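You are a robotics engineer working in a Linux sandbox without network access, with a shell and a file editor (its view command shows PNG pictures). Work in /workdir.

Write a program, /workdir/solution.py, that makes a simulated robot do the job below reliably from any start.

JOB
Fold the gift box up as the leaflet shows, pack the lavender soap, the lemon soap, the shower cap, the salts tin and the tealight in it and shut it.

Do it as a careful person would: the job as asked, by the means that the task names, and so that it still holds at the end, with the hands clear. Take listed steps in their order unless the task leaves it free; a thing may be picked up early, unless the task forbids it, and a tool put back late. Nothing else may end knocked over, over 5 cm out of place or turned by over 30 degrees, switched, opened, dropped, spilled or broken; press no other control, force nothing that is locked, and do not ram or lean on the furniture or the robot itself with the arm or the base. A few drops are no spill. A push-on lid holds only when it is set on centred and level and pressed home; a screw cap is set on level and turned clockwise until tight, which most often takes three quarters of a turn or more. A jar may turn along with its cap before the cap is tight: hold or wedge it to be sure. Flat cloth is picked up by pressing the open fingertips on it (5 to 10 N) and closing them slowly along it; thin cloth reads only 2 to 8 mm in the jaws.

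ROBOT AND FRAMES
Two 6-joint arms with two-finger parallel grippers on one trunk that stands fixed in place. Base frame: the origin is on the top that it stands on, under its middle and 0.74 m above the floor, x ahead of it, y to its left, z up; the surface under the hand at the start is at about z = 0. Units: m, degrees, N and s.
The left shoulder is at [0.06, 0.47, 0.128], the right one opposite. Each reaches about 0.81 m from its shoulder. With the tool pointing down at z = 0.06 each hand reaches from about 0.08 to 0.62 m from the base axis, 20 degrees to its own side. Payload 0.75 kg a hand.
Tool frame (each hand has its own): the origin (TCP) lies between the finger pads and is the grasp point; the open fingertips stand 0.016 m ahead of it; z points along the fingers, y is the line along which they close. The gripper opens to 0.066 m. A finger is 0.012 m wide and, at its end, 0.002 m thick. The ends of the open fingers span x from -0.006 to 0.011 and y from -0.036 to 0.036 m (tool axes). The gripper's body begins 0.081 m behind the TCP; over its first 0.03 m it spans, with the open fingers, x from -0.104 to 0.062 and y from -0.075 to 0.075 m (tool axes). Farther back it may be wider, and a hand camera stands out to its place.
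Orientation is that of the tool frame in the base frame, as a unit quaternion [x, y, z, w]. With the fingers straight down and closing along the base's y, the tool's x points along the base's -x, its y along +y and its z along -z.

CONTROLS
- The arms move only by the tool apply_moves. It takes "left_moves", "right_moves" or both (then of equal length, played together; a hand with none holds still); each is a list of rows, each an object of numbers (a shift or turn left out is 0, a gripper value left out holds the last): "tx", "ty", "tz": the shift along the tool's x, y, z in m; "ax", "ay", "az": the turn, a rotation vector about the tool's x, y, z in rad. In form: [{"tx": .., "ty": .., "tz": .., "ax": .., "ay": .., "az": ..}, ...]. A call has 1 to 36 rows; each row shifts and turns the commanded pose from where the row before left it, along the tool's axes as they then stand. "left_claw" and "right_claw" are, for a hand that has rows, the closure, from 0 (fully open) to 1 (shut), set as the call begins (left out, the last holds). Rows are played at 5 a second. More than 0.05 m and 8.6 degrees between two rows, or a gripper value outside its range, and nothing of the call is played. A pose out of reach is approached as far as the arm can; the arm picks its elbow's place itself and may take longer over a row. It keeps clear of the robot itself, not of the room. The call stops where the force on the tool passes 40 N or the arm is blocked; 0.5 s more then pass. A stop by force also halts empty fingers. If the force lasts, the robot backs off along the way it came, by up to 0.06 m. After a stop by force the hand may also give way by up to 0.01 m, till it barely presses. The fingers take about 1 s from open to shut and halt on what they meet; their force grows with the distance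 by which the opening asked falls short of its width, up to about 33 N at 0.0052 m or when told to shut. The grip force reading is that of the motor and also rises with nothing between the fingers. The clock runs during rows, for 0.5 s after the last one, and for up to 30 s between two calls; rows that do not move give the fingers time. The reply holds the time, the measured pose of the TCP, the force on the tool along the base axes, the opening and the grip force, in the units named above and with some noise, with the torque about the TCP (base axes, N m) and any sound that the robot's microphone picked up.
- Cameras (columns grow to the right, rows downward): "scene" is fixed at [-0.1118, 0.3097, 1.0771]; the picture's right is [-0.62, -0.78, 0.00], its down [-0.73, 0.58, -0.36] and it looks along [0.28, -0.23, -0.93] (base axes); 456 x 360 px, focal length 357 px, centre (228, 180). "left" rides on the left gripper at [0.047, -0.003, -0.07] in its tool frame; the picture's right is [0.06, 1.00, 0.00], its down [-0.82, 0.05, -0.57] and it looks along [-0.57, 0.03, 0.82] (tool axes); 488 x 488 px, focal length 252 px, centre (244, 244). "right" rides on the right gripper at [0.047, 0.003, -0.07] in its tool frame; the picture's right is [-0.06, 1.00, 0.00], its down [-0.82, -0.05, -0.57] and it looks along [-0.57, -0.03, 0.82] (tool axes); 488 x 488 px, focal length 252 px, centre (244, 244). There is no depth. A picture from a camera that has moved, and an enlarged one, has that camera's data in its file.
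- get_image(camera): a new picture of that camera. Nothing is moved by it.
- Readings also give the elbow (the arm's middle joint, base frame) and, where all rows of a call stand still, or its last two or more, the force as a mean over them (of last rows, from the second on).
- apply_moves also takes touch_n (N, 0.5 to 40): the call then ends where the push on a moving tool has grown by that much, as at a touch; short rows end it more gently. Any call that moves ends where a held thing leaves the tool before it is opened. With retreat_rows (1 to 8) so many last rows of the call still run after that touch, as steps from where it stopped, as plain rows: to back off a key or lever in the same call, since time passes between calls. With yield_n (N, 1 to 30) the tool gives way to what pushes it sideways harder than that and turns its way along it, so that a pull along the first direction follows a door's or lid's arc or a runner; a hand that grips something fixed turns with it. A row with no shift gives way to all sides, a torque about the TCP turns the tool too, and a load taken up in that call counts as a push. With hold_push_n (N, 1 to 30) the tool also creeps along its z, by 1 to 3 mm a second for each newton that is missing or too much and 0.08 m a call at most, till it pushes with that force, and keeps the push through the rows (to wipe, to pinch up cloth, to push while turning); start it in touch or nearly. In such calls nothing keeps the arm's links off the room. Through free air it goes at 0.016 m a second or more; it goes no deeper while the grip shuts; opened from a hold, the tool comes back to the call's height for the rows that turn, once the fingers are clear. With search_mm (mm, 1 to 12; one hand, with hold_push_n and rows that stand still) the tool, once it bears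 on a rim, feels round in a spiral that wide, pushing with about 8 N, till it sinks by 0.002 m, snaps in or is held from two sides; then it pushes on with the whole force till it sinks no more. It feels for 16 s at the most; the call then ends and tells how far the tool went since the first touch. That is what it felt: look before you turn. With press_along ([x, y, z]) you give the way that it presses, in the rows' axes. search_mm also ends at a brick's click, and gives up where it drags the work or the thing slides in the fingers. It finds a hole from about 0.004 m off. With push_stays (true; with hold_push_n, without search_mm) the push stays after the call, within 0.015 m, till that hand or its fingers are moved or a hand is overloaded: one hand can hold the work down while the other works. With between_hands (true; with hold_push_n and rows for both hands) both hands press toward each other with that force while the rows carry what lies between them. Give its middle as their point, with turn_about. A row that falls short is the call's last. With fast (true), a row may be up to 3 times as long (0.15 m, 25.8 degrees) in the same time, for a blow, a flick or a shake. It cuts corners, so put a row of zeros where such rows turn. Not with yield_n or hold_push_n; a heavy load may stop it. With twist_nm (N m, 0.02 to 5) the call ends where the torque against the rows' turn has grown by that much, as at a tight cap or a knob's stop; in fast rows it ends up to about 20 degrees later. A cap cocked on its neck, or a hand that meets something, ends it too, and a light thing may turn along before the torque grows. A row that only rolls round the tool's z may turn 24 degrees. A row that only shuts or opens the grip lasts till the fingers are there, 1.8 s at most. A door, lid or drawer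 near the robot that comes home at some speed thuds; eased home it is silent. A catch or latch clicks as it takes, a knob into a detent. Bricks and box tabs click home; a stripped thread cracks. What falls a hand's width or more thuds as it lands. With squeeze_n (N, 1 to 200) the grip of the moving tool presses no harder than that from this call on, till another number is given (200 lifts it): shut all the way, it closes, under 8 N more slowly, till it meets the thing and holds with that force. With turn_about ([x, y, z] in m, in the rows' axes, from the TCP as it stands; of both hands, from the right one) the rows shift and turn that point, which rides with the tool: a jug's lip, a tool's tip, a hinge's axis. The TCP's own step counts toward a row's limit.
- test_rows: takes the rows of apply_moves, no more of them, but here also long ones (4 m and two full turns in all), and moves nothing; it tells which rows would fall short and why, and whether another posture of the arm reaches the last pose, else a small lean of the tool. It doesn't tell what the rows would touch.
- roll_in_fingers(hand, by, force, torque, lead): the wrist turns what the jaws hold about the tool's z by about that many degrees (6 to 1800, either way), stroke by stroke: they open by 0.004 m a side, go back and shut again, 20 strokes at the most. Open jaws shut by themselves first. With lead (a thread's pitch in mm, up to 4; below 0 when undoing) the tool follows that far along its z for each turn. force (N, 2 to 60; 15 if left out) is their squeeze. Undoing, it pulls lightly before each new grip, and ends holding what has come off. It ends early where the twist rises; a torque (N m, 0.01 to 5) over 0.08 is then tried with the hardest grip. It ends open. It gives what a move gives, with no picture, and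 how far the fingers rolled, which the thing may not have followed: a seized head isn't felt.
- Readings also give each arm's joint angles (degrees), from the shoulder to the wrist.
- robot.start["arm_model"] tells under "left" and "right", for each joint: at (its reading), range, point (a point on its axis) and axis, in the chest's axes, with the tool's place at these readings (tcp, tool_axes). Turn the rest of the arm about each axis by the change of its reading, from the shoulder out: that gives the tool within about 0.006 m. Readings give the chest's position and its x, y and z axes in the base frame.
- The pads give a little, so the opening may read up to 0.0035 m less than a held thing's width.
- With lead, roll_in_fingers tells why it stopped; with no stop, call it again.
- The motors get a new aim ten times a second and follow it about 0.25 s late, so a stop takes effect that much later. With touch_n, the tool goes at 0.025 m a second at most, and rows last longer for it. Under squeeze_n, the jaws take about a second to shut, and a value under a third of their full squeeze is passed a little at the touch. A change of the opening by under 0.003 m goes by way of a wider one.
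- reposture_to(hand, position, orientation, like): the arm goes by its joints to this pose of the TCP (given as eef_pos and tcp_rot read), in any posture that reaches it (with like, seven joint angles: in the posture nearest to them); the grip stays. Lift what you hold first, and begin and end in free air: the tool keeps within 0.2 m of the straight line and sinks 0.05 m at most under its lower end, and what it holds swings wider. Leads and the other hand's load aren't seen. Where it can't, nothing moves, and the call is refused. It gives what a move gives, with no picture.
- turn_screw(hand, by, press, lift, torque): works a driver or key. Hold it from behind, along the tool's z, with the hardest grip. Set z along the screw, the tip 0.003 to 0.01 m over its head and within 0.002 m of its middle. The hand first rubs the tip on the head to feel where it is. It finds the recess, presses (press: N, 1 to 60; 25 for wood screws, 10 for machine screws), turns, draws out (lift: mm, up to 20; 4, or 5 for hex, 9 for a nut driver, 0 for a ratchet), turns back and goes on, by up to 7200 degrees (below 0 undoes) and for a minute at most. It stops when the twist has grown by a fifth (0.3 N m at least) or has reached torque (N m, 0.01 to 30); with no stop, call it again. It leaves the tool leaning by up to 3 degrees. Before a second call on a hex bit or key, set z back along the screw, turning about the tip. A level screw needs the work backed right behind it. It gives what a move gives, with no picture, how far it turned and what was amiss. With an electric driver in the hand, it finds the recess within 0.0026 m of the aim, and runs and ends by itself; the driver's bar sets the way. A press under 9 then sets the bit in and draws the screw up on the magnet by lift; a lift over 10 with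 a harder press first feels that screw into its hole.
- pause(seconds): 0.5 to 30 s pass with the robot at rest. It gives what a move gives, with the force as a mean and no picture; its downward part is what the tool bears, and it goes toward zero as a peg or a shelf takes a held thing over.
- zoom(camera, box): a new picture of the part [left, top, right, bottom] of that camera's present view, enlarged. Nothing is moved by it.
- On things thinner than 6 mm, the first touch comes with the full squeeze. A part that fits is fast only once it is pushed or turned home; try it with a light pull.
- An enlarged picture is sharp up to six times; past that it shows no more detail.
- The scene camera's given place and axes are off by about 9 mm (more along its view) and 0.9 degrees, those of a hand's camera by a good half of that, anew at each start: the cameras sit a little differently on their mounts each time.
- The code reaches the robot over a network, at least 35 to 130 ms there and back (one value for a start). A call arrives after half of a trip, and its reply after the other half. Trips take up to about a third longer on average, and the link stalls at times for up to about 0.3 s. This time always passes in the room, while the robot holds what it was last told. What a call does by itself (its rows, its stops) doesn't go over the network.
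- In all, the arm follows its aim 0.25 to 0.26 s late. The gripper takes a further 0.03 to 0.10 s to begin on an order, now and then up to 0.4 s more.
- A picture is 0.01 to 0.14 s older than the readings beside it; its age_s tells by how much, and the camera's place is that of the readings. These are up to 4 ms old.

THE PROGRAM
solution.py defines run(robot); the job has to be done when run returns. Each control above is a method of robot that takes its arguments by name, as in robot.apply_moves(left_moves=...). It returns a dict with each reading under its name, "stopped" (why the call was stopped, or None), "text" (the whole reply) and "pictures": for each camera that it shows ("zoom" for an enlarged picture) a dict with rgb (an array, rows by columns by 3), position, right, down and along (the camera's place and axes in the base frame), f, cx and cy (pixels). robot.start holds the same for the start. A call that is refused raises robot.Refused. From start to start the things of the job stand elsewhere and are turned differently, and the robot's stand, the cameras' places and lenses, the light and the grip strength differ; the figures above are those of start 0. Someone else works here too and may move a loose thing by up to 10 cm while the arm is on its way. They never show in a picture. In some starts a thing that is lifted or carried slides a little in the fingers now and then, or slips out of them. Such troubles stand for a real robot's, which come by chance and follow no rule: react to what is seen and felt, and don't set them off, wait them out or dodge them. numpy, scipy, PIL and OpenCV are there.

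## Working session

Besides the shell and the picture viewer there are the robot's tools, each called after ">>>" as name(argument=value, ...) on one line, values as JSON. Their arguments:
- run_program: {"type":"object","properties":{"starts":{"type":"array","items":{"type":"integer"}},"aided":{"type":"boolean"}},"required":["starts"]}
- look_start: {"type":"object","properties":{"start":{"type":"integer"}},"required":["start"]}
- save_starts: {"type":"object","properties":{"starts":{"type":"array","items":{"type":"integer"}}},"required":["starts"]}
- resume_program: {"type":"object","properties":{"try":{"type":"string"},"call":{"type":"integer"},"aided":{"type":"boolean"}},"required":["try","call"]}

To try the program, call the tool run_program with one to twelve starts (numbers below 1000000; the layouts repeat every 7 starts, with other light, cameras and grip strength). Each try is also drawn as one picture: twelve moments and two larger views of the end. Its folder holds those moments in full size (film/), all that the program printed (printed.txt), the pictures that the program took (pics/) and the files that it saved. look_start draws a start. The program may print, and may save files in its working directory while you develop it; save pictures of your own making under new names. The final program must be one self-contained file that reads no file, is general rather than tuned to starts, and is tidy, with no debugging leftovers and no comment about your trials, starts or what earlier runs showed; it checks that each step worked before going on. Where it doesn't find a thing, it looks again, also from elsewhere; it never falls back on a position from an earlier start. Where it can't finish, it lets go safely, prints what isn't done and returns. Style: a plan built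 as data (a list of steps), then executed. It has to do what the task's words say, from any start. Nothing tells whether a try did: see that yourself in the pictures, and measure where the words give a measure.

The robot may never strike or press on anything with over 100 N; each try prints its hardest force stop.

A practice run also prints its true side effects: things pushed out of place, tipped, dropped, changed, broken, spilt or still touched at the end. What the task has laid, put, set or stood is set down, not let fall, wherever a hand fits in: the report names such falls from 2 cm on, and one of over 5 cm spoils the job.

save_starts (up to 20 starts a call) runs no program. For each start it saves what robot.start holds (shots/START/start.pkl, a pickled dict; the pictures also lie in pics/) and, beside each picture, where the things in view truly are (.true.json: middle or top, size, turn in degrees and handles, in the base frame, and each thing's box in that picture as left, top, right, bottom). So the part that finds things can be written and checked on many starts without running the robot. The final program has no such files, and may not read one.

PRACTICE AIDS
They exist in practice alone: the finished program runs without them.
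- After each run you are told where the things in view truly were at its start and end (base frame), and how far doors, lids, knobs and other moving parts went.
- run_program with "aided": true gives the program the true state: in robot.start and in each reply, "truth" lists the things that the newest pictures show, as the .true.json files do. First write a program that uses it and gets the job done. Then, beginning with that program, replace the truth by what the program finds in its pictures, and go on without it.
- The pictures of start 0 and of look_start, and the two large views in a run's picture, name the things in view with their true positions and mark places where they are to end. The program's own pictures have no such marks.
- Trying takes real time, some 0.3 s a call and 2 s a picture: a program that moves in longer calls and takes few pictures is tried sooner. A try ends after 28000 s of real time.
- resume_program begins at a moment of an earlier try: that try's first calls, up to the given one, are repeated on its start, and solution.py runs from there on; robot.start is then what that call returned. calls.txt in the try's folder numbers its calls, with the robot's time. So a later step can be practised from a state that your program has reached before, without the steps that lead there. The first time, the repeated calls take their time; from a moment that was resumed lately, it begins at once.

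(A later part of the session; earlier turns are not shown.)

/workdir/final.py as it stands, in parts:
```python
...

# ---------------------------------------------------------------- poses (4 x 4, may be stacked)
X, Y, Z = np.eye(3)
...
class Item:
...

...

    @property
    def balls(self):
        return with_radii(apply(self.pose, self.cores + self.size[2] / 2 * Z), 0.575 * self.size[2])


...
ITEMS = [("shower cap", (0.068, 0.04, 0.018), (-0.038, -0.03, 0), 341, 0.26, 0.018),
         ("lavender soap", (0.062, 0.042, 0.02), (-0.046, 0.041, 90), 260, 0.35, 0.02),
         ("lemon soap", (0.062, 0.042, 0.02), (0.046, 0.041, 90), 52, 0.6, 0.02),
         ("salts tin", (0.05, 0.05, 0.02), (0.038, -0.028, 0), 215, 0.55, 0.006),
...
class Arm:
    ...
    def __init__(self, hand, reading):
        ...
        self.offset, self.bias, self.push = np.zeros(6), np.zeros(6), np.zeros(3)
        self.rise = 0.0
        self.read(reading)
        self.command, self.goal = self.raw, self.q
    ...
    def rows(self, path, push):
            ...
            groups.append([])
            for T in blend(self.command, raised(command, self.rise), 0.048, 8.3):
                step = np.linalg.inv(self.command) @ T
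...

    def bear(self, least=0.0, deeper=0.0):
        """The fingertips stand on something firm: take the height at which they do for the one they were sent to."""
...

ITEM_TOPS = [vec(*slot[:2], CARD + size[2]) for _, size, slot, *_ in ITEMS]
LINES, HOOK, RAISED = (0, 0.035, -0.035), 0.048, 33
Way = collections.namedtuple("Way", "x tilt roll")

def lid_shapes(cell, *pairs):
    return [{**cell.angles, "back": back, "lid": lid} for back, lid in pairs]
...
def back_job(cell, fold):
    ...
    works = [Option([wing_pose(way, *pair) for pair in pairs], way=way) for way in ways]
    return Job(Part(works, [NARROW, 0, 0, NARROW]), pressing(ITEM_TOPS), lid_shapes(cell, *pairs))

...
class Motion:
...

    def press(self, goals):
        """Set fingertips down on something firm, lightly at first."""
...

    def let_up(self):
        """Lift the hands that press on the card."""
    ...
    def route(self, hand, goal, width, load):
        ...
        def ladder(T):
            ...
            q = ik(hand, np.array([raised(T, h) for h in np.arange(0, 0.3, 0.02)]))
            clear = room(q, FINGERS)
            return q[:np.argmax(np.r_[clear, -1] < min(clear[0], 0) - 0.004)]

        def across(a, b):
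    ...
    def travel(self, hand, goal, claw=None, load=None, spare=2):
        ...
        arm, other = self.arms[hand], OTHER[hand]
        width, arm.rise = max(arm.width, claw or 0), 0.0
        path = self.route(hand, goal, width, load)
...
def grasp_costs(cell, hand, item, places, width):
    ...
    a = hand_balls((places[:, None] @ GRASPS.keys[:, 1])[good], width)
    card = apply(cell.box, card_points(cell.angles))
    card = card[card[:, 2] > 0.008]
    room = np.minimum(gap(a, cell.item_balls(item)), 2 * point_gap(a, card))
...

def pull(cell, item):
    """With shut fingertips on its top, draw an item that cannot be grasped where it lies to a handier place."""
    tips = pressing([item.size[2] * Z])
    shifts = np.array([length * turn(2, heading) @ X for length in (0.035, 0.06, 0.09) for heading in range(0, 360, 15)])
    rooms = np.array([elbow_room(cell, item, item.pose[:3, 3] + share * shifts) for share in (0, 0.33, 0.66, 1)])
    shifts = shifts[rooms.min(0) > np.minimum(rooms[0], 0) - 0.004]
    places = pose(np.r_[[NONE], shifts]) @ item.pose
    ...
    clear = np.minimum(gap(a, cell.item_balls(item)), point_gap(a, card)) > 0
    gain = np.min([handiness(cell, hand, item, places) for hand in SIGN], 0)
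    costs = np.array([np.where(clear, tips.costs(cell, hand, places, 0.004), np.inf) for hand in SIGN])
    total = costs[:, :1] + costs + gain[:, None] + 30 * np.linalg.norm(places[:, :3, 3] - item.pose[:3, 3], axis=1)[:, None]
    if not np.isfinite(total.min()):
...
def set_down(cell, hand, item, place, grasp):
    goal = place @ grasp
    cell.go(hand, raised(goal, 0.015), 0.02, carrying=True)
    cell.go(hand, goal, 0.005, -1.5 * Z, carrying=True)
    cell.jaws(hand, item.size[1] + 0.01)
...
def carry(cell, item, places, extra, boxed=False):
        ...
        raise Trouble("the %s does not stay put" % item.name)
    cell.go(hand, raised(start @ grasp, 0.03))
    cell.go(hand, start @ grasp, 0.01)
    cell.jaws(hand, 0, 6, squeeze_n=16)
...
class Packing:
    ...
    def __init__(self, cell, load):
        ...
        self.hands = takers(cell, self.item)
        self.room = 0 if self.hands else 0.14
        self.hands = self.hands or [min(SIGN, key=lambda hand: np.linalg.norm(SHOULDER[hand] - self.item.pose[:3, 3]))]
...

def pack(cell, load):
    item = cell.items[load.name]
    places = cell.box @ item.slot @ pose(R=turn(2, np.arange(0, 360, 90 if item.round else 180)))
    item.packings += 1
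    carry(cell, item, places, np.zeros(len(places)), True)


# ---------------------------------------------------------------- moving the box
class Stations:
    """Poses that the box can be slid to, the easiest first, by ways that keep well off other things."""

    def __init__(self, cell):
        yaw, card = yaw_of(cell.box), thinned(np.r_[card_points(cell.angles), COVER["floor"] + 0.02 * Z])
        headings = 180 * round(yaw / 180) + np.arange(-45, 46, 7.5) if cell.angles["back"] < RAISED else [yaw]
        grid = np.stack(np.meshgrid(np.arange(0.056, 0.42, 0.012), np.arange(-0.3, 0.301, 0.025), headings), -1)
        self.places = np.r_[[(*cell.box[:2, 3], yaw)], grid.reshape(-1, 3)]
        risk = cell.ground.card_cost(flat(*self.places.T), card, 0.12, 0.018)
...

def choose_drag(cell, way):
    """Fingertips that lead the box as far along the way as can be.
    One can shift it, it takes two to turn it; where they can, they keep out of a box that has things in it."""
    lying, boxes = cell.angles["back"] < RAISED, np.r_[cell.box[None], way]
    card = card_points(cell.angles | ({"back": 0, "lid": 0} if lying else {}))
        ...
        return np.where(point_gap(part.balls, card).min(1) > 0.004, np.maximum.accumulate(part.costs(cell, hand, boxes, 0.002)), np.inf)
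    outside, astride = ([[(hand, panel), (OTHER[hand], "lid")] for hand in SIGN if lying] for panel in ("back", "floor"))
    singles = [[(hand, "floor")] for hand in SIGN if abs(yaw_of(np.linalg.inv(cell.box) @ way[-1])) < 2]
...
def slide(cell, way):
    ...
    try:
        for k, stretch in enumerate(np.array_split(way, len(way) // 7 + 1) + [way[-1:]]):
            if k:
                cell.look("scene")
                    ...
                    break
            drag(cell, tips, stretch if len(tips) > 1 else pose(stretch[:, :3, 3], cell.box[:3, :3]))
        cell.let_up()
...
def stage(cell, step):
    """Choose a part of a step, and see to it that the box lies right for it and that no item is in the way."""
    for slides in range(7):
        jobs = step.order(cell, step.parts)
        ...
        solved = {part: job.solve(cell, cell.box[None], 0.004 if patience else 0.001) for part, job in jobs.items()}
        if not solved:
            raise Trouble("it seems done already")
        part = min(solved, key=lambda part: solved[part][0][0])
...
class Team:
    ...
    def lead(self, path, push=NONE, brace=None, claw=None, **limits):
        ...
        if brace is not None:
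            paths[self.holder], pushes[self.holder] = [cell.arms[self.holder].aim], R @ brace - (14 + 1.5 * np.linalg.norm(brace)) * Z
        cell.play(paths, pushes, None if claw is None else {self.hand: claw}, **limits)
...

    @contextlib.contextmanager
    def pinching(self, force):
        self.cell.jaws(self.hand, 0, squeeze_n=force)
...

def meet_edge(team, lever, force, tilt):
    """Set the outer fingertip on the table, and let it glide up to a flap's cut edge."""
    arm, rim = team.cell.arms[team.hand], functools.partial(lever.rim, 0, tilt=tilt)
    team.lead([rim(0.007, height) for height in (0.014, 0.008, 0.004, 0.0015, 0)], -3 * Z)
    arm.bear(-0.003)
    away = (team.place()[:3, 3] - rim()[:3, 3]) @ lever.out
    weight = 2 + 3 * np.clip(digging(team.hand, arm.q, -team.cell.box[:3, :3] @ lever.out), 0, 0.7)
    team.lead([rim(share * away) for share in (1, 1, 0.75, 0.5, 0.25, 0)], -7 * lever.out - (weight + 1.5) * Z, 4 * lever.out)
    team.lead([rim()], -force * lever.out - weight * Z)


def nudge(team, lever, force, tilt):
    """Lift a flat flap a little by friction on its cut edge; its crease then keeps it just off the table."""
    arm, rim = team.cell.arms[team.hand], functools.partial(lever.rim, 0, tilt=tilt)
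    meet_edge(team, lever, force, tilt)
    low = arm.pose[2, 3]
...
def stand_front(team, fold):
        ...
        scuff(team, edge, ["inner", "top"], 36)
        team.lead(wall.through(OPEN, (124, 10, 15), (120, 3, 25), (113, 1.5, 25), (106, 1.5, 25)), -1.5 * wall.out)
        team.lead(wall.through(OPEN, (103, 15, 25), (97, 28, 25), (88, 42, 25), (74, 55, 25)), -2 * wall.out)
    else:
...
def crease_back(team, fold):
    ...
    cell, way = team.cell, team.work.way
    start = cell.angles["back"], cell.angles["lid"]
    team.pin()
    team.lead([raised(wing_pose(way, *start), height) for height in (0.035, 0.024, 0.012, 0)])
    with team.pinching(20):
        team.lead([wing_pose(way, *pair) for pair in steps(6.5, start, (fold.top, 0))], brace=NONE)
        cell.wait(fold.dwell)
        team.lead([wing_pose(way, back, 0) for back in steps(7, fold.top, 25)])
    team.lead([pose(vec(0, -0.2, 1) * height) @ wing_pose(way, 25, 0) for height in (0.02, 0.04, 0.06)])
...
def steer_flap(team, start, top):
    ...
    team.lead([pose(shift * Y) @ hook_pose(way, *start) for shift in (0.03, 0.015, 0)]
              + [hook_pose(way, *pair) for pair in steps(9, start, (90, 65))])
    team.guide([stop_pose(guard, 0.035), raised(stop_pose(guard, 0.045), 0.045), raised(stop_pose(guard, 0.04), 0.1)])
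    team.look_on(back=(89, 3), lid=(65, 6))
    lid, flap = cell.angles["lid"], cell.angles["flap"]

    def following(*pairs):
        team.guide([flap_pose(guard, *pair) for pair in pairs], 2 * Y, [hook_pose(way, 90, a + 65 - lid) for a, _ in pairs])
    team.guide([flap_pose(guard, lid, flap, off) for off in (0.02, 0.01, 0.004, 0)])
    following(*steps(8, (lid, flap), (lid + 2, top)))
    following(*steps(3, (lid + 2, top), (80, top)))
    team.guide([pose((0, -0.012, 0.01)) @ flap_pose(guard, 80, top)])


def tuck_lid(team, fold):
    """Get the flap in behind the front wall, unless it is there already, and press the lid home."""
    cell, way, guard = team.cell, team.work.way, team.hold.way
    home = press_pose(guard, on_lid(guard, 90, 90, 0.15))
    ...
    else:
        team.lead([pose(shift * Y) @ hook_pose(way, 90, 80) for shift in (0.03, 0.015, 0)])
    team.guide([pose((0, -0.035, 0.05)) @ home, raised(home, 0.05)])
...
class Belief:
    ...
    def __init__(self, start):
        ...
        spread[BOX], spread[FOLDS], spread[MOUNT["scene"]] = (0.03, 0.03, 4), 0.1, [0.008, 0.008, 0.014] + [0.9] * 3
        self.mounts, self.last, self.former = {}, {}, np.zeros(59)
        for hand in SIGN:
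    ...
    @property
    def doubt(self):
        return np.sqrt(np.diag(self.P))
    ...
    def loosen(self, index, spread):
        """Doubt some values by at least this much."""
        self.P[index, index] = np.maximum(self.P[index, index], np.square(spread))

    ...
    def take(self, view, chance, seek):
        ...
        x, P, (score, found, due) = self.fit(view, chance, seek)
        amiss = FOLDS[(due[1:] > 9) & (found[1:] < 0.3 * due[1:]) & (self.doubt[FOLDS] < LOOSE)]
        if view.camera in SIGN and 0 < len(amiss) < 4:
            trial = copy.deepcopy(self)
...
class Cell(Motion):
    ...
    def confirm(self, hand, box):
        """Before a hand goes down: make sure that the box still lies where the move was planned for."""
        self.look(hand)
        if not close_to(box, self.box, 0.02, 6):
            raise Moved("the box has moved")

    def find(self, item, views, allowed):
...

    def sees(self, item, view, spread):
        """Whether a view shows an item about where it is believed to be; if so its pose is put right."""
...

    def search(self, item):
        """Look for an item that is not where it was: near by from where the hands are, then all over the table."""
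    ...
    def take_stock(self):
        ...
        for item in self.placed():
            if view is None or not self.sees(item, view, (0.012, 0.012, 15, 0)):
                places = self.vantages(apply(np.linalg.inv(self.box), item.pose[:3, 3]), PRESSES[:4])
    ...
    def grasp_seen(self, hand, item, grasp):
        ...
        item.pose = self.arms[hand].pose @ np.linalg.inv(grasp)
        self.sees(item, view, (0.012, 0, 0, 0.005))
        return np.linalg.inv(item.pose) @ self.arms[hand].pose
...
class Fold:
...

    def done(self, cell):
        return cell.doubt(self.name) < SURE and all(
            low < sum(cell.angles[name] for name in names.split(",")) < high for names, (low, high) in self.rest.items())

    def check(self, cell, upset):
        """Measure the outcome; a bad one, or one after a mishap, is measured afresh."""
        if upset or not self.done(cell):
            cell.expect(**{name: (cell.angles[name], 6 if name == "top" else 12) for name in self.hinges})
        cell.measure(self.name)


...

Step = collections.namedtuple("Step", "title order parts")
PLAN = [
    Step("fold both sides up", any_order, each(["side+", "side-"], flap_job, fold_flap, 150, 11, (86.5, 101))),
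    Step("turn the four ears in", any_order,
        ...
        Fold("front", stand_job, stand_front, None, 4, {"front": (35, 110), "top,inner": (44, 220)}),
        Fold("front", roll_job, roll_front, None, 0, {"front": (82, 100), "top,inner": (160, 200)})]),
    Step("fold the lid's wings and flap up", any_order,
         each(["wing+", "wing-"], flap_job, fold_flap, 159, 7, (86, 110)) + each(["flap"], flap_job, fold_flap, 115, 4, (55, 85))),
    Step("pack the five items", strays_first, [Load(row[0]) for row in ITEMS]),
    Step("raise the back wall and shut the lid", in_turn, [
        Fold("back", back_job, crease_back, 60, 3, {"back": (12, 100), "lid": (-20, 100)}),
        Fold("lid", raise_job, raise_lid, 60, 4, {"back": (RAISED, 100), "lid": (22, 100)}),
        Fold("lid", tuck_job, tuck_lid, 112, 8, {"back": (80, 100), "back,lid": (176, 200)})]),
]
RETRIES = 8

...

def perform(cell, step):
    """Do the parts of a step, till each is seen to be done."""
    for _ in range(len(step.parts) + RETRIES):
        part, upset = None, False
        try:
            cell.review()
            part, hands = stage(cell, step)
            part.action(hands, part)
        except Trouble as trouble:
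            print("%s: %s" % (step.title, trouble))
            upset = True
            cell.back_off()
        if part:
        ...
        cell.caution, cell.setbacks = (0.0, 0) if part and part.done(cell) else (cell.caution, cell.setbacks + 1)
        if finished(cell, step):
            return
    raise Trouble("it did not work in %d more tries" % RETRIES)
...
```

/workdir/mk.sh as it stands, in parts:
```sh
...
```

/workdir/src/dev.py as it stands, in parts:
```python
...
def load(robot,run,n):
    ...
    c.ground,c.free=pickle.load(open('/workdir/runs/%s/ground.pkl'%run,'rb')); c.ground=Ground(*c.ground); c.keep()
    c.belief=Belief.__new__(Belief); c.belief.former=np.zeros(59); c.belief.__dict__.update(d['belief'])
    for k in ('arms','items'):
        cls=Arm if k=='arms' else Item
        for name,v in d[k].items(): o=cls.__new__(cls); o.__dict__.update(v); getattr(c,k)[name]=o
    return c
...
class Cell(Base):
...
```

```bash
cd /workdir; cat > tmp/t16.py <<'E'
exec(open('/workdir/tmp/t11.py').read().split('if __name__')[0])
for n in (508,559):
    c=get('086_start20',n)
    print({k:round(v) for k,v in c.angles.items()})
    start=(max(c.angles['back'],12),c.angles['lid'])
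    holds = [Option([press_pose(way, top), raised(stop_pose(way, 0.012), 0.035), stop_pose(way)], cost, way.x, way=way) for way, cost in guards(c) for top in ITEM_TOPS]
    P=Part(holds,[0]*3)
    print([w for w,_ in guards(c)])
    for name in NAMES:
        pts=np.concatenate([card_points(a,[name]) for a in lid_shapes(c,start,(50,0),(80,0),(90,15))]); pts=pts[pts[:,2]>0.008]
        if len(pts): print(name,(point_gap(P.balls[:,:2],pts).min(1)*1000).round()[:10])
E
python3 tmp/t16.py
```

```text
{'front': 90, 'top': 77, 'inner': 103, 'back': 21, 'lid': -1, 'flap': 65, 'side+': 90, 'front ear+': 82, 'back ear+': 87, 'wing+': 91, 'side-': 90, 'front ear-': 90, 'back ear-': 88, 'wing-': 93}
[Way(x=0, tilt=38, roll=1), Way(x=0, tilt=38, roll=-1), Way(x=0, tilt=45, roll=1), Way(x=0, tilt=45, roll=-1), Way(x=0, tilt=52, roll=1), Way(x=0, tilt=52, roll=-1), Way(x=0.035, tilt=38, roll=1), Way(x=0.035, tilt=38, roll=-1), Way(x=0.035, tilt=45, roll=1), Way(x=0.035, tilt=45, roll=-1), Way(x=0.035, tilt=52, roll=1), Way(x=0.035, tilt=52, roll=-1), Way(x=-0.035, tilt=38, roll=1), Way(x=-0.035, tilt=38, roll=-1), Way(x=-0.035, tilt=45, roll=1), Way(x=-0.035, tilt=45, roll=-1), Way(x=-0.035, tilt=52, roll=1), Way(x=-0.035, tilt=52, roll=-1)]
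front [ 0. -8. -8.  3. -9.  5. 24. 24.  7. 25.]
top [ -1.  -8.  -8.   1. -11.   3.  17.  17.   5.  18.]
inner [  0.  -8.  -8.   2. -11.   4.  17.  17.   6.  18.]
back [55. 48. 48. 55. 46. 55. 49. 49. 55. 47.]
lid [55. 22. 22. 55. 21. 55. -6. -6. 55. -8.]
flap [ 55.  36.  36.  55.  35.  24. -13. -13.  21. -13.]
side+ [55. 55. 27. 35. 55. 55. 55. 30. 37. 55.]
front ear+ [55. 55. -2.  7. 21. 55. 55. 29. 11. 49.]
back ear+ [55. 55. 48. 55. 55. 55. 55. 48. 55. 55.]
wing+ [55. 55. 21. 55. 40. 55. 55. 16. 48. 38.]
side- [34. 27. 55. 55. 55. 35. 29. 55. 55. 55.]
front ear- [ 3. -2. 55. 54. 20.  8. 25. 55. 55. 43.]
back ear- [55. 47. 55. 55. 55. 55. 47. 55. 55. 55.]
wing- [55. 20. 55. 55. 39. 49. 15. 55. 55. 37.]
{'front': 91, 'top': 74, 'inner': 103, 'back': 7, 'lid': 9, 'flap': 63, 'side+': 90, 'front ear+': 82, 'back ear+': 90, 'wing+': 91, 'side-': 90, 'front ear-': 90, 'back ear-': 90, 'wing-': 94}
[Way(x=0, tilt=38, roll=1), Way(x=0, tilt=38, roll=-1), Way(x=0, tilt=45, roll=1), Way(x=0, tilt=45, roll=-1), Way(x=0, tilt=52, roll=1), Way(x=0, tilt=52, roll=-1), Way(x=0.035, tilt=38, roll=1), Way(x=0.035, tilt=38, roll=-1), Way(x=0.035, tilt=45, roll=1), Way(x=0.035, tilt=45, roll=-1), Way(x=0.035, tilt=52, roll=1), Way(x=0.035, tilt=52, roll=-1), Way(x=-0.035, tilt=38, roll=1), Way(x=-0.035, tilt=38, roll=-1), Way(x=-0.035, tilt=45, roll=1), Way(x=-0.035, tilt=45, roll=-1), Way(x=-0.035, tilt=52, roll=1), Way(x=-0.035, tilt=52, roll=-1)]
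front [ 0. -8. -8.  2. -9.  5. 23. 23.  7. 24.]
top [ -1.  -8.  -8.   0. -11.   3.  16.  16.   5.  17.]
inner [ -0.  -8.  -8.   1. -11.   4.  16.  16.   6.  17.]
back [55. 48. 48. 55. 46. 55. 49. 49. 55. 47.]
lid [55. 22. 22. 55. 21. 55. -6. -6. 55. -8.]
flap [ 55.  37.  37.  55.  36.  25. -12. -12.  22. -13.]
side+ [55. 55. 27. 35. 55. 55. 55. 30. 37. 55.]
front ear+ [54. 55. -2.  7. 21. 55. 55. 29. 11. 49.]
back ear+ [55. 55. 44. 55. 55. 55. 55. 45. 55. 55.]
wing+ [55. 55. 21. 55. 40. 55. 55. 16. 49. 38.]
side- [34. 27. 55. 55. 55. 36. 29. 55. 55. 55.]
front ear- [ 3. -2. 55. 54. 20.  8. 25. 55. 55. 43.]
back ear- [55. 45. 55. 55. 55. 55. 45. 55. 55. 55.]
wing- [55. 20. 55. 55. 39. 49. 14. 55. 55. 36.]
```

```bash
cd /workdir; cat > tmp/t17.py <<'E'
exec(open('/workdir/tmp/t11.py').read().split('if __name__')[0])
import glob,re
for f in sorted(glob.glob('/workdir/runs/08[3-6]_*/log.txt')):
    run=f.split('/')[-2]; L=open(f).read().split('\n')
    for i,l in enumerate(L):
        if l.startswith('PART lid tuck'):
            looks=[]
            for m in L[i+1:]:
                if m.startswith(('RESULT','PEEK','!!!')): break
                if m.startswith(' * '): looks.append(m)
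            if not looks or 'RESULT' not in m and 'PEEK' not in m: continue
            n=int(looks[-1].split()[1]); k=int(looks[-1].split()[3][1:]); n=n-k+1
            c=get(run,n-1); cam,pic,T=pickle.load(open('/workdir/runs/%s/pic%d.pkl'%(run,n),'rb'))
            c.robot.get_image=lambda camera:{'pictures':{camera:pic}}
            out=[]
            for hyp in (dict(back=(88,3),lid=(93,4),flap=(87,3)),dict(back=(60,10),lid=(52,10),flap=(55,20))):
                c=get(run,n-1); c.robot.get_image=lambda camera:{'pictures':{camera:pic}}
                c.expect(**hyp); c.belief.former[FOLDS]=c.belief.x[FOLDS]; c.belief.blur(BOX,(0.002,0.002,0.7))
                v=c.screened(c.shoot(cam)); o=c.belief.after([v],c.chance)
                out.append('%4.0f %.2f b%.0f l%.0f f%.0f'%(o.score,o.found/(o.due+5),*[o.belief.x[FOLD[x]] for x in('back','lid','flap')]))
            pts=apply(c.box,np.array([(x,y,0.023) for x in np.arange(-.085,.086,.004) for y in np.arange(-.07,.086,.004)]))
            uv=v.project(pts); col=[int((sample(likeness(v,it)*v.clear,uv)>0.6).sum()) for it in list(c.items.values())[:4]]
            h=hinge_truth(T); print(run,n,cam,'|',' | '.join(out),'|',col,h.get('back'),h.get('lid'),flush=True)
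E
python3 tmp/t17.py
```

```text
Traceback (most recent call last):
  File "/workdir/tmp/t17.py", line 23, in <module>
    h=hinge_truth(T); print(run,n,cam,'|',' | '.join(out),'|',col,h.get('back'),h.get('lid'),flush=True)
                      ~~~~~^^^^^^^^^^^^^^^^^^^^^^^^^^^^^^^^^^^^^^^^^^^^^^^^^^^^^^^^^^^^^^^^^^^^^^^^^^^^^
TypeError: <lambda>() got an unexpected keyword argument 'flush'
```

```bash
cd /workdir; sed -i 's/,flush=True//' tmp/t17.py; cd tmp && python3 t17.py; rm -f log.txt
```

```text
083_start0 588 left |  416 0.96 b90 l91 f87 |  414 0.97 b90 l91 f72 | [0, 0, 0, 0] 87.7 93.9
083_start3 475 right |  393 0.95 b88 l92 f87 |  373 0.88 b60 l52 f55 | [0, 0, 0, 0] 87.7 93.2
083_start5 573 left |  414 0.97 b88 l92 f87 |  340 0.80 b98 l81 f55 | [0, 0, 0, 0] 87.7 93.2
084_start12 559 left |  524 0.86 b89 l91 f87 |  492 0.83 b-16 l-5 f78 | [0, 0, 0, 0] 87.7 93.9
084_start14 616 left |  483 0.95 b89 l90 f87 |  484 0.96 b90 l90 f71 | [0, 0, 0, 0] 87.7 93.7
084_start8 592 right |  426 0.95 b87 l86 f87 |  425 0.89 b65 l108 f-50 | [0, 0, 0, 0] 87.1 85.8
084_start9 704 left |  501 0.97 b89 l91 f87 |  442 0.93 b102 l78 f88 | [0, 0, 0, 0] 87.7 92.6
085_start13 489 right |  439 0.96 b89 l91 f87 |  400 0.89 b103 l76 f88 | [0, 0, 0, 0] 87.7 93.6
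085_start15 510 right |  425 0.96 b88 l92 f87 |  382 0.94 b60 l52 f55 | [0, 0, 0, 0] 87.7 92.7
085_start17 592 right |  445 0.88 b87 l92 f87 |  410 0.92 b60 l52 f55 | [0, 0, 0, 0] 87.6 92.7
086_start18 462 right |  544 0.96 b87 l92 f87 |  476 0.95 b60 l52 f55 | [0, 0, 0, 0] 88.2 93.1
086_start19 598 left |  263 0.63 b88 l92 f87 |  314 0.92 b63 l51 f55 | [154, 151, 141, 130] 62.9 50.9
086_start21 562 left |  267 0.89 b88 l92 f87 |  240 0.86 b60 l52 f55 | [178, 186, 159, 129] 59.6 55.9
086_start21 588 left |  457 0.90 b87 l93 f87 |  399 0.82 b60 l52 f55 | [0, 0, 0, 0] 87.7 94.4
086_start22 525 right |  429 0.96 b87 l93 f87 |  424 0.96 b87 l93 f65 | [0, 0, 0, 0] 87.7 92.9
086_start23 872 left |  492 0.96 b89 l91 f87 |  367 0.79 b99 l82 f55 | [0, 0, 0, 0] 87.7 93.2
086_start24 519 right |  515 0.97 b89 l92 f87 |  505 0.97 b92 l88 f71 | [0, 0, 0, 0] 87.8 93.4
```

```bash
cd /workdir; cp -r src old/src_086; cat tmp/sub.py; grep -h -o 'side[+-]=[0-9~-]*([0-9.]*)' runs/086_start23/log.txt | uniq | tail -5; python3 - <<'E'
import sys,glob,pickle,re
sys.path.insert(0,'/workdir')
import os; os.chdir('/workdir/tmp')
from solution import hinge_truth
for d in sorted(glob.glob('/workdir/runs/086_*')):
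    L=open(d+'/log.txt').read(); n0=int(re.search(r'STEP pack the five items (\d+)',L).group(1)); T={}
    for f in sorted(glob.glob(d+'/pic*.pkl'),key=lambda f:int(re.findall(r'pic(\d+)',f)[-1])):
        n=int(re.findall(r'pic(\d+)',f)[-1])
        if n0<n<n0+40: T.update(hinge_truth(pickle.load(open(f,'rb'))[2]))
    sys.stdout.write(d[-7:]+' '+' '.join('%s=%s'%(k.replace(' ear','E'),v) for k,v in sorted(T.items()))+'\n')
E
```

```text
def sub(f,a,b,n=1):
    f='/workdir/src/'+f+'.py'; s=open(f).read(); assert a in s,(f,a); open(f,'w').write(s.replace(a,b) if n==0 else s.replace(a,b,n))
def between(f,a,b,new):
    f='/workdir/src/'+f+'.py'; s=open(f).read(); i=s.index(a); j=s.index(b,i+1) if b else len(s); open(f,'w').write(s[:i]+new+s[j:])
side-=85~3(71.1)
side-=85~2(71.1)
side-=77~1(71.1)
side-=73~1(71.1)
side-=87~2(88.3)
start18 back=0.0 backE+=87.7 backE-=87.8 flap=68.5 front=89.6 frontE-=89.6 inner=98.7 lid=-0.0 side+=90.1 side-=90.1 top=80.4 wing+=96.7 wing-=91.6
start19 back=0.0 backE+=87.2 backE-=87.8 flap=65.6 front=89.5 frontE+=89.6 frontE-=89.6 inner=97.8 lid=-0.0 side+=89.9 side-=89.8 top=81.3 wing+=96.0 wing-=101.2
start20 back=0.1 backE+=86.4 backE-=88.3 flap=65.6 front=89.6 frontE-=89.6 inner=98.9 lid=-0.1 side+=90.0 side-=89.9 top=80.2 wing+=93.0 wing-=92.4
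start21 back=0.0 backE+=87.9 backE-=85.5 flap=65.5 front=89.5 frontE+=89.6 frontE-=89.6 inner=98.9 lid=-0.0 side+=90.5 side-=88.7 top=80.2 wing+=96.2 wing-=94.7
start22 back=0.1 backE+=87.6 backE-=88.4 flap=66.2 front=89.5 frontE-=89.6 inner=98.3 lid=-0.1 side+=89.8 side-=89.5 top=80.8 wing+=96.9 wing-=96.4
start23 back=0.0 backE+=88.3 backE-=87.5 flap=67.1 front=89.5 frontE+=89.6 frontE-=89.6 inner=98.9 lid=-0.1 side+=90.1 side-=88.7 top=80.2 wing+=96.0 wing-=94.8
start24 back=0.0 backE+=88.4 backE-=88.6 flap=64.2 front=89.5 frontE+=89.6 inner=98.2 lid=-0.0 side+=90.4 side-=89.7 top=81.0 wing+=94.7 wing-=94.7
start26 back=0.0 backE+=88.1 backE-=89.5 flap=66.8 front=89.5 frontE+=89.6 frontE-=89.6 inner=98.0 lid=-0.0 side+=89.9 side-=89.6 top=81.2 wing+=93.8 wing-=82.1
```

```bash
cd /workdir; cat > tmp/e8.py <<'E'
exec(open('/workdir/tmp/sub.py').read())
# arm: height trim
sub('arm','        self.rise = 0.0\n','        self.rise, self.sag = 0.0, 0.0\n')
sub('arm','raised(command, self.rise)','raised(command, self.rise + self.sag)')
sub('arm','    def bear(self','''    def trim(self):
        """Make up for the height by which the hand, standing on nothing firm, has missed its aim."""
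        self.sag = np.clip(self.sag + self.rise - (self.pose - self.aim)[2, 3], -0.012, 0.008)

    def bear(self''')
sub('motion','width, arm.rise = max(arm.width, claw or 0), 0.0','width, arm.rise, arm.sag = max(arm.width, claw or 0), 0.0, 0.0')
between('motion','    def press(self','    def let_up','''    def poise(self, goals, height=0.009, **limits):
        """Bring hands down to just above their goals, where it shows by how much each arm runs high or low."""
        self.play({hand: blend(self.arms[hand].aim, raised(T, height), 0.015) for hand, T in goals.items()}, **limits)
        for hand in goals:
            self.arms[hand].trim()

    def press(self, goals):
        """Set fingertips down on something firm, lightly at first."""
        self.poise(goals)
        for force, least in ((3, 0), (12, -0.003)):
            self.play({hand: blend(self.arms[hand].aim, T, 0.005) for hand, T in goals.items()}, dict.fromkeys(goals, -force * Z))
            for hand in goals:
                self.arms[hand].bear(least)

''')
sub('motion','''            clear = room(q, FINGERS)
            return q[:np.argmax(np.r_[clear, -1] < min(clear[0], 0) - 0.004)]
''','''            clear = np.array([room(q, FINGERS), point_gap(balls(hand, q, width)[:, :FINGERS], card)])
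            return q[:np.argmax(np.r_[(clear < np.minimum(clear[:, :1], 0) - 0.004).any(0), True])]
''')
# items
sub('stage','''    cell.go(hand, raised(goal, 0.015), 0.02, carrying=True)
''','''    cell.poise({hand: goal}, 0.025, carrying=True)
''')
sub('stage','''    cell.go(hand, raised(start @ grasp, 0.03))
''','''    cell.poise({hand: start @ grasp}, 0.03)
''')
between('stage','def pull(','    tips = pressing','''def ways_out(cell, item):
    """Places to which an item that cannot be grasped where it lies can be drawn, and what taking it from there costs."""
    shifts = np.array([length * turn(2, heading) @ X for length in (0.035, 0.06, 0.09) for heading in range(0, 360, 15)])
    rooms = np.array([elbow_room(cell, item, item.pose[:3, 3] + share * shifts) for share in (0, 0.33, 0.66, 1)])
    places = pose(np.r_[[NONE], shifts[rooms.min(0) > np.minimum(rooms[0], 0) - 0.004]]) @ item.pose
    return places, np.min([handiness(cell, hand, item, places) for hand in SIGN], 0)


def pull(cell, item, places, extra):
    """With shut fingertips on its top, draw an item from the first of some places to the best of them."""
''')
between('stage','''    shifts = np.array([length * turn(2, heading) @ X for length in (0.035, 0.06, 0.09) for heading in range(0, 360, 15)])
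    rooms = np.array([elbow_room(cell, item, item.pose[:3, 3] + share * shifts) for share in (0, 0.33, 0.66, 1)])
    shifts = shifts[''','    card = apply(cell.box, card_points(cell.angles))\n    a = hand_balls(places[:, None] @ tips','')
sub('stage','    gain = np.min([handiness(cell, hand, item, places) for hand in SIGN], 0)\n','')
sub('stage','costs + gain[:, None] + 30','costs + extra[:, None] + 30')
sub('stage','            pull(cell, item)\n','            pull(cell, item, *ways_out(cell, item))\n')
sub('stage','self.room = 0 if self.hands else 0.14','self.room = 0 if self.hands or cell.holds(self.item) else 0.14')
between('stage','def pack(','# ------','''def pack(cell, load):
    """Set an item in its place, midway between its neighbours; one that lies amiss in the box may have to be drawn there."""
    item = cell.items[load.name]
    item.packings += 1
    if cell.holds(item) and not takers(cell, item):
        place = pose((cell.box @ item.slot)[:3, 3], item.pose[:3, :3])
        pull(cell, item, np.array([item.pose, place]), vec(np.inf, 0))
        return
    shifts = np.arange(-0.006, 0.007, 0.0015)
    places = cell.box @ pose(shifts[:, None] * X) @ item.slot
    crowding = np.maximum(0.012 - gap(item.balls_at(places), cell.item_balls(item)), 0)
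    places = places[np.argmin(crowding + 0.3 * np.abs(shifts))] @ pose(R=turn(2, np.arange(0, 360, 90 if item.round else 180)))
    carry(cell, item, places, np.zeros(len(places)), True)


''')
sub('item','''    @property
    def balls(self):
        return with_radii(apply(self.pose, self.cores + self.size[2] / 2 * Z), 0.575 * self.size[2])
''','''    def balls_at(self, places):
        return with_radii(apply(places, self.cores + self.size[2] / 2 * Z), 0.575 * self.size[2])

    @property
    def balls(self):
        return self.balls_at(self.pose)
''')
sub('item','(-0.046, 0.041, 90)','(-0.048, 0.041, 90)'); sub('item','(0.046, 0.041, 90)','(0.048, 0.041, 90)')
# dragging
sub('stage','def choose_drag(cell, way):','''def standing(cell):
    """Points, in the box frame, on what stands in the way of fingers that slide the box."""
    card = card_points(cell.angles | ({"back": 0, "lid": 0} if cell.angles["back"] < RAISED else {}))
    return np.r_[card[card[:, 2] > 0.008], cell.contents()]


def choose_drag(cell, way):''')
between('stage','    lying, boxes = cell.angles["back"] < RAISED','    outside, astride','''    lying, boxes, card = cell.angles["back"] < RAISED, np.r_[cell.box[None], way], standing(cell)

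    @functools.lru_cache(None)
    def costs(hand, panel):
        part = drag_options(panel)
        room = point_gap(part.balls, card).min(1)
        return np.maximum.accumulate(part.costs(cell, hand, boxes, 0.002)) + np.where(room > 0.004, 80 * np.maximum(0.025 - room, 0), np.inf)
''')
between('stage','    try:\n        for k, stretch','            drag(cell, tips','''
    def slipped(hand):
        before, now = point_gap(hand_balls(np.array([tips[hand], np.linalg.inv(cell.box) @ cell.arms[hand].pose]), 0), standing(cell))
        return now < min(before - 0.005, 0.014)
    try:
        for k, stretch in enumerate(np.array_split(way, len(way) // 5 + 1) + [way[-1:]]):
            if k:
                cell.look("scene")
                arrived = close_to(cell.box, way[-1], 0.007, 2 if len(tips) > 1 else 360)
                if arrived or any(map(slipped, tips)) or not close_to(cell.box, stretch[0], 0.035, 10):
                    break
''')
sub('stage','''        if not solved:
            raise Trouble("it seems done already")''','''        if not solved:
            raise Trouble("it seems done already")''')
sub('stage','for slides in range(7):','for slides in range(8):')
# jobs
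sub('jobs','ITEM_TOPS = [vec(*slot[:2], CARD + size[2]) for _, size, slot, *_ in ITEMS]\n','')
sub('jobs','def lid_shapes(','''def item_tops(cell):
    """The middle of each packed item's top, in the box frame."""
    return [vec(*apply(np.linalg.inv(cell.box), item.pose[:3, 3])[:2], CARD + item.size[2]) for item in cell.placed() if cell.holds(item)]


def lid_shapes(''')
sub('jobs','pressing(ITEM_TOPS)','pressing(item_tops(cell))')
sub('jobs','''    holds = [Option([press_pose(way, top), raised(stop_pose(way, 0.012), 0.035), stop_pose(way)], cost, way.x, way=way)
             for way, cost in guards(cell) for top in ITEM_TOPS]''','''    holds = [Option([press_pose(way._replace(tilt=tilt), top), raised(stop_pose(way, 0.012), 0.035), stop_pose(way)], cost, way.x, way=way)
             for way, cost in guards(cell) for top in item_tops(cell) for tilt in (26, way.tilt)]''')
# ops
sub('ops','brace - (14 + 1.5','brace - (12 + 1.5')
sub('ops','    @contextlib.contextmanager\n    def pinching','''    def touch(self, goal, deeper=0.0):
        """Set a fingertip lightly on the table."""
        self.cell.poise({self.hand: self.cell.box @ goal}, 0.006)
        self.lead([raised(goal, height) for height in (0.003, 0.001, 0)], -3 * Z)
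        self.cell.arms[self.hand].bear(-0.003, deeper)

    def sink(self):
        """Where the card holds the soft arm up, aim lower by that much."""
        arm = self.cell.arms[self.hand]
        for _ in range(2):
            if not abs((arm.pose - arm.aim)[2, 3]) < 0.002:
                arm.trim()
                self.cell.play({self.hand: [arm.aim] * 2})

    @contextlib.contextmanager
    def pinching''')
sub('ops','if not abs((arm.pose - arm.aim)[2, 3]) < 0.002:','if abs((arm.pose - arm.aim)[2, 3]) > 0.002:')
between('ops','def meet_edge','def nudge','''def meet_edge(team, lever, force, tilt):
    """Let the outer fingertip glide over the table up to a flap's cut edge; if it rides up on the card, press it down more."""
    arm, rim = team.cell.arms[team.hand], functools.partial(lever.rim, 0, tilt=tilt)
    weight = 2 + 3 * np.clip(digging(team.hand, arm.q, -team.cell.box[:3, :3] @ lever.out), 0, 0.7)
    for deeper in (0, 0.002, 0.004):
        team.lead([rim(0.008, 0.016)])
        team.touch(rim(0.008), deeper)
        away, low = (team.place()[:3, 3] - rim()[:3, 3]) @ lever.out, arm.pose[2, 3]
        team.lead([rim(share * away) for share in (1, 1, 0.75, 0.5, 0.25, 0)], -7 * lever.out - (weight + 1.5) * Z, 4 * lever.out)
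        if arm.pose[2, 3] < low + 0.0018:
            break
    team.lead([rim()], -force * lever.out - weight * Z)


''')
sub('ops','''        team.lead(wall.through(OPEN, (124, 10, 15), (120, 3, 25), (113, 1.5, 25), (106, 1.5, 25)), -1.5 * wall.out)
''','''        team.lead(wall.through(OPEN, (124, 16, 15), (120, 14, 25)))
        team.touch(*wall.through(OPEN, (120, 0, 25)))
        team.lead(wall.through(OPEN, (118, 0, 25), (113, 0, 25), (106, 0.5, 25)), -1.5 * wall.out - Z)
''')
sub('ops','''    start = cell.angles["back"], cell.angles["lid"]
    team.pin()
    team.lead([raised(wing_pose''','''    start, top = (cell.angles["back"], cell.angles["lid"]), fold.top + 10 * min(cell.setbacks, 2) * (cell.angles["back"] > 3)
    team.pin()
    team.lead([raised(wing_pose''')
sub('ops','steps(6.5, start, (fold.top, 0))','steps(6.5, start, (top, 0))')
sub('ops','for back in steps(7, fold.top, 25)','for back in steps(7, top, 25)')
sub('ops','''steps(9, start, (90, 65))])
''','''steps(9, start, (90, 65))])
    team.sink()
''')
between('ops','    lid, flap = cell.angles["lid"], cell.angles["flap"]','def tuck_lid','''    lid, flap = cell.angles["lid"], cell.angles["flap"]

    def hooked(*angles):
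        return [hook_pose(way, 90, a + 65 - lid) for a in angles]
    team.guide([flap_pose(guard, lid, flap, off) for off in (0.02, 0.01, 0.004, 0)])
    for pairs in steps(8, (lid, flap), (lid + 2, top)), steps(3, (lid + 2, top), (80, top)):
        team.guide([flap_pose(guard, *pair) for pair in pairs], 2 * Y, hooked(*[a for a, _ in pairs]))
        team.sink()
    team.guide([pose((0, *shift)) @ flap_pose(guard, 80, top) for shift in ((-0.001, 0), (-0.005, 0.002), (-0.012, 0.01))],
               work=hooked(82, 84, 85))


''')
between('ops','        team.lead([pose(shift * Y) @ hook_pose(way, 90, 80)',None,'''        team.lead([pose(shift * Y) @ hook_pose(way, 90, 82) for shift in (0.03, 0.015, 0)])
    team.guide([pose((0, -0.035, 0.05)) @ home, raised(home, 0.05)])
    team.guide([raised(home, height) for height in (0.035, 0.025, 0.015, 0.007, 0)], -(4 + 4 * min(cell.setbacks, 2)) * Z)
    team.lead([pose(vec(0, 0.6, 1) * height) @ hook_pose(way, 90, 87) for height in (0.01, 0.03, 0.06)])
    cell.wait(fold.dwell)
    team.guide([pose(vec(0, -0.8, 1) * height) @ home for height in (0.004, 0.02, 0.05, 0.09)])
    cell.jaws(team.holder, OPEN, 4)
    if cell.shows_contents(team.holder):
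        cell.expect(back=(60, 10), lid=(52, 10), flap=(55, 20))
        raise Trouble("the lid has sprung open")
    team.look_on(back=(88, 3), lid=(92, 6), flap=(87, 3))
''')
# belief / cell
sub('belief','self.mounts, self.last, self.former = {}, {}, np.zeros(59)','self.mounts, self.last, self.former, self.locked = {}, {}, np.zeros(59), np.zeros(59, bool)')
sub('belief','np.maximum(self.P[index, index], np.square(spread))','np.maximum(self.P[index, index], np.square(spread) * ~self.locked[index])')
sub('belief','& (self.doubt[FOLDS] < LOOSE)]\n        if view.camera in SIGN and 0','& (self.doubt[FOLDS] < LOOSE) & ~self.locked[FOLDS]]\n        if view.camera in SIGN and 0')
sub('cell','    def doubt(self','''    def lock(self, folds):
        """Tell the angles of folds that hold one another fast."""
        self.expect(**{name: (angle, 0.7) for name, angle in folds.items()})
        self.belief.locked[[FOLD[name] for name in folds]] = True

    def doubt(self''')
sub('cell','''        self.look(hand)
        if not close_to(box, self.box, 0.02, 6):
            raise Moved("the box has moved")
''','''        card = card_points(self.angles)
        self.look(hand)
        if not close_to(box, self.box, 0.02, 6) or np.linalg.norm(card_points(self.angles) - card, axis=1).max() > 0.045:
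            raise Moved("the box has moved")
''')
between('cell','    def sees(self','    def search(self','''    def sees(self, item, view, spread, least=0.0):
        """Whether a view shows an item about where it is believed to be; if so its pose is put right."""
        found, quality = fit_item([view], item, item.pose, spread, self.chance)
        if quality > max(item.sure, least):
            item.pose = found
        return quality > max(item.sure, least)

    def shows_contents(self, hand):
        """Whether a hand's camera sees the colours of items inside the box."""
        view = self.screened(self.shoot(hand))
        uv = view.project(apply(self.box, np.mgrid[-0.085:0.085:0.004, -0.07:0.085:0.004, 0.023:0.024].reshape(3, -1).T))
        return sum((sample(likeness(view, item) * view.clear, uv) > 0.6).sum() for item in self.items.values() if item.hue) > 30

''')
sub('cell','not self.sees(item, view, (0.012, 0.012, 15, 0))','not self.sees(item, view, (0.012, 0.012, 15, 0), 0.75)')
sub('cell','(0.012, 0, 0, 0.005)','(0.012, 0, 0, 0.002)')
# plan
between('plan','    def done(self, cell):\n        """It lies at its place','    def check(self, cell, upset):\n        if all(','''    def done(self, cell):
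        """It leaves room for the lid's wings and flap and for the other items; after three tries any place inside will do."""
        item = cell.items[self.name]
        if not self.inside(cell) or item.packings > 2:
            return self.inside(cell)
        rim = apply(np.linalg.inv(cell.box) @ item.pose, item.rim)
        return (np.abs(rim[:, :2] - (0, 0.006)) < (0.085, 0.08)).all() and all(
            gap(item.balls, other.balls_at(cell.box @ other.slot)) > -0.002 for other in cell.placed() if not cell.holds(other))

''')
between('plan','Step = collections','    Step("fold both sides up"','''def lid_edges(slack):
    return (each(["wing+", "wing-"], flap_job, fold_flap, 159, 7, (86 - slack, 110 + slack))
            + each(["flap"], flap_job, fold_flap, 115, 4, (55 - 3 * slack, 85 + 3 * slack)))


# A step may lock folds at given angles, or begin by measuring its folds afresh.
Step = collections.namedtuple("Step", "title order parts locks afresh", defaults=({}, False))
WALLS = {"front": 89.5, "top": 80.6, "inner": 98.5, "side+": 90, "side-": 90, "front ear+": 89.6, "front ear-": 89.6}
PLAN = [
''')
sub('plan','"top,inner": (160, 200)})]),','"top,inner": (160, 200)})], WALLS),')
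between('plan','''    Step("fold the lid's wings''','    Step("raise the back','''    Step("fold the lid's wings and flap up", any_order, lid_edges(0)),
    Step("pack the five items", strays_first, [Load(row[0]) for row in ITEMS]),
    Step("see that wings and flap still stand", any_order, lid_edges(2), afresh=True),
''')
sub('plan','{"back": (80, 100), "back,lid"','{"back": (82, 95), "back,lid"')
sub('plan','RETRIES = 8','RETRIES = 14')
between('plan','def perform','        part, upset = None','''def perform(cell, step):
    """Do the parts of a step, till each is seen to be done."""
    if step.afresh:
        cell.expect(**{part.name: (cell.angles[part.name], 8) for part in step.parts})
        with contextlib.suppress(Trouble):
            cell.measure(*[part.name for part in step.parts])
    tries = len(step.parts) + RETRIES
    while not finished(cell, step):
        if not tries:
            raise Trouble("it did not work in %d more tries" % RETRIES)
        tries -= 1
''')
between('plan','        if finished(cell, step):\n            return','\n\ndef run','    cell.lock(step.locks)\n')
# dev
sub('dev','def sees(s,item,view,spread):\n        ok=Base.sees(s,item,view,spread)','def sees(s,item,view,*spread):\n        ok=Base.sees(s,item,view,*spread)')
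sub('dev',"def pull(c,i): say('PULL',i.name,r1(i.pose[:2,3],d=0)); _pull(c,i)","def pull(c,i,*a): say('PULL',i.name,r1(i.pose[:2,3],d=0)); _pull(c,i,*a)")
sub('dev',"c.belief.former=np.zeros(59);","c.belief.former=np.zeros(59); c.belief.locked=np.zeros(59,bool);")
sub('dev',"o=cls.__new__(cls); o.__dict__.update(v)","o=cls.__new__(cls); o.sag=0.0; o.__dict__.update(v)")
sub('dev',"'w%.1f'%(A.width*1000),","'w%.1f'%(A.width*1000),'s%.0f'%(A.sag*1000) if A.sag else '',")
E
python3 tmp/e8.py && sh mk.sh </dev/null && sed -n '/^def ways_out/,/^def choose_grasp/p;/^def perform/,/^def run/p' final.py; cat dry.sh; sed -n 1,80p tmp/fake.py 2>/dev/null | head -5; ls tmp | head -80
```

```text
def ways_out(cell, item):
    """Places to which an item that cannot be grasped where it lies can be drawn, and what taking it from there costs."""
    shifts = np.array([length * turn(2, heading) @ X for length in (0.035, 0.06, 0.09) for heading in range(0, 360, 15)])
    rooms = np.array([elbow_room(cell, item, item.pose[:3, 3] + share * shifts) for share in (0, 0.33, 0.66, 1)])
    places = pose(np.r_[[NONE], shifts[rooms.min(0) > np.minimum(rooms[0], 0) - 0.004]]) @ item.pose
    return places, np.min([handiness(cell, hand, item, places) for hand in SIGN], 0)


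def pull(cell, item, places, extra):
    """With shut fingertips on its top, draw an item from the first of some places to the best of them."""
    tips = pressing([item.size[2] * Z])
    card = apply(cell.box, card_points(cell.angles))
    a = hand_balls(places[:, None] @ tips.keys[:, 1], 0)
    clear = np.minimum(gap(a, cell.item_balls(item)), point_gap(a, card)) > 0
    costs = np.array([np.where(clear, tips.costs(cell, hand, places, 0.004), np.inf) for hand in SIGN])
    total = costs[:, :1] + costs + extra[:, None] + 30 * np.linalg.norm(places[:, :3, 3] - item.pose[:3, 3], axis=1)[:, None]
    if not np.isfinite(total.min()):
        raise Trouble("no way to get at the " + item.name)
    h, p, t = np.unravel_index(total.argmin(), total.shape)
    hand, before, tip = list(SIGN)[h], item.pose, tips.keys[t, 1]
    hover, shift = raised(before @ tip, 0.05), places[p, :3, 3] - before[:3, 3]
    cell.travel(hand, hover, 0.045)
    cell.spot(hand, item)
    if close_to(before, item.pose, 0.015, 360) and close_to(hover, cell.arms[hand].aim, 0.02, 5):
        touch = pose(item.pose[:3, 3], before[:3, :3]) @ tip
        cell.jaws(hand, 0)
        cell.press({hand: touch})
        cell.go(hand, pose(shift) @ touch, 0.006, 2 * unit(shift) - 6 * Z)
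        item.pose = pose(shift) @ item.pose
        cell.go(hand, raised(cell.arms[hand].aim, 0.06), 0.02)
        cell.jaws(hand, 0.045)
        cell.spot(hand, item)


def choose_grasp(cell, item, places, extra):
def perform(cell, step):
    """Do the parts of a step, till each is seen to be done."""
    if step.afresh:
        cell.expect(**{part.name: (cell.angles[part.name], 8) for part in step.parts})
        with contextlib.suppress(Trouble):
            cell.measure(*[part.name for part in step.parts])
    tries = len(step.parts) + RETRIES
    while not finished(cell, step):
        if not tries:
            raise Trouble("it did not work in %d more tries" % RETRIES)
        tries -= 1
        part, upset = None, False
        try:
            cell.review()
            part, hands = stage(cell, step)
            part.action(hands, part)
        except Trouble as trouble:
            print("%s: %s" % (step.title, trouble))
            upset = True
            cell.back_off()
        if part:
            with contextlib.suppress(Trouble):
                part.check(cell, upset)
        cell.caution, cell.setbacks = (0.0, 0) if part and part.done(cell) else (cell.caution, cell.setbacks + 1)
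    cell.lock(step.locks)


def run(robot):
# dry runs on the stand-in robot
for n in ${@:-4 0}; do (timeout 560 python3 tmp/fake.py $n > /tmp/o$n 2>&1; echo "== $n"; tail -5 /tmp/o$n | cut -c1-200; grep -A30 Traceback /tmp/fake$n/log.txt | grep -v '\^' | tail -7 | cut -c1-170) & done; wait
# kinematic stand-in for the robot, to catch coding errors before a real run (recorded survey, then blind trust)
import os; os.environ['OPENBLAS_NUM_THREADS']='1'
import pickle,sys,os,time,json,numpy as np
src=open('/workdir/solution.py').read(); G={}; exec(compile(src,'/workdir/solution.py','exec'),G); globals().update({k:v for k,v in G.items() if not k.startswith('__') and k!='print'})
class Fake:
006_start11.png
006_start4.png
a.png
b.png
cal.pkl
cal0.pkl
cal1.pkl
cal10.pkl
cal16.pkl
cal2.pkl
cal2.py
cal3.pkl
cal3.py
cal4.pkl
cal5.pkl
cal6.pkl
cal7.pkl
calib.py
cup.py
e.py
e1.py
e2.py
e3.py
e4.py
e5.py
e6.py
e7.py
e8.py
ends.py
fake.py
feas.py
feasA.txt
feasB.txt
fitk.py
fmap.py
fmap2.py
fr.py
fr2.py
g2.py
g3.py
g4.py
ground.pkl
ground0.pkl
ground1.pkl
ground10.pkl
ground16.pkl
ground2.pkl
ground3.pkl
ground4.pkl
ground5.pkl
ground6.pkl
ground7.pkl
guard.py
guard_p.pkl
inbox.py
j.py
l.py
layouts.py
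map.py
mont.py
o1.txt
ov.py
pics.py
probe.py
q.py
rect.py
sc0.png
sc4.png
stub.py
sub.py
survey_e.py
t.py
t1.py
t10.py
t11.py
t12.py
t13.py
t14.py
t15.py
t16.py
```

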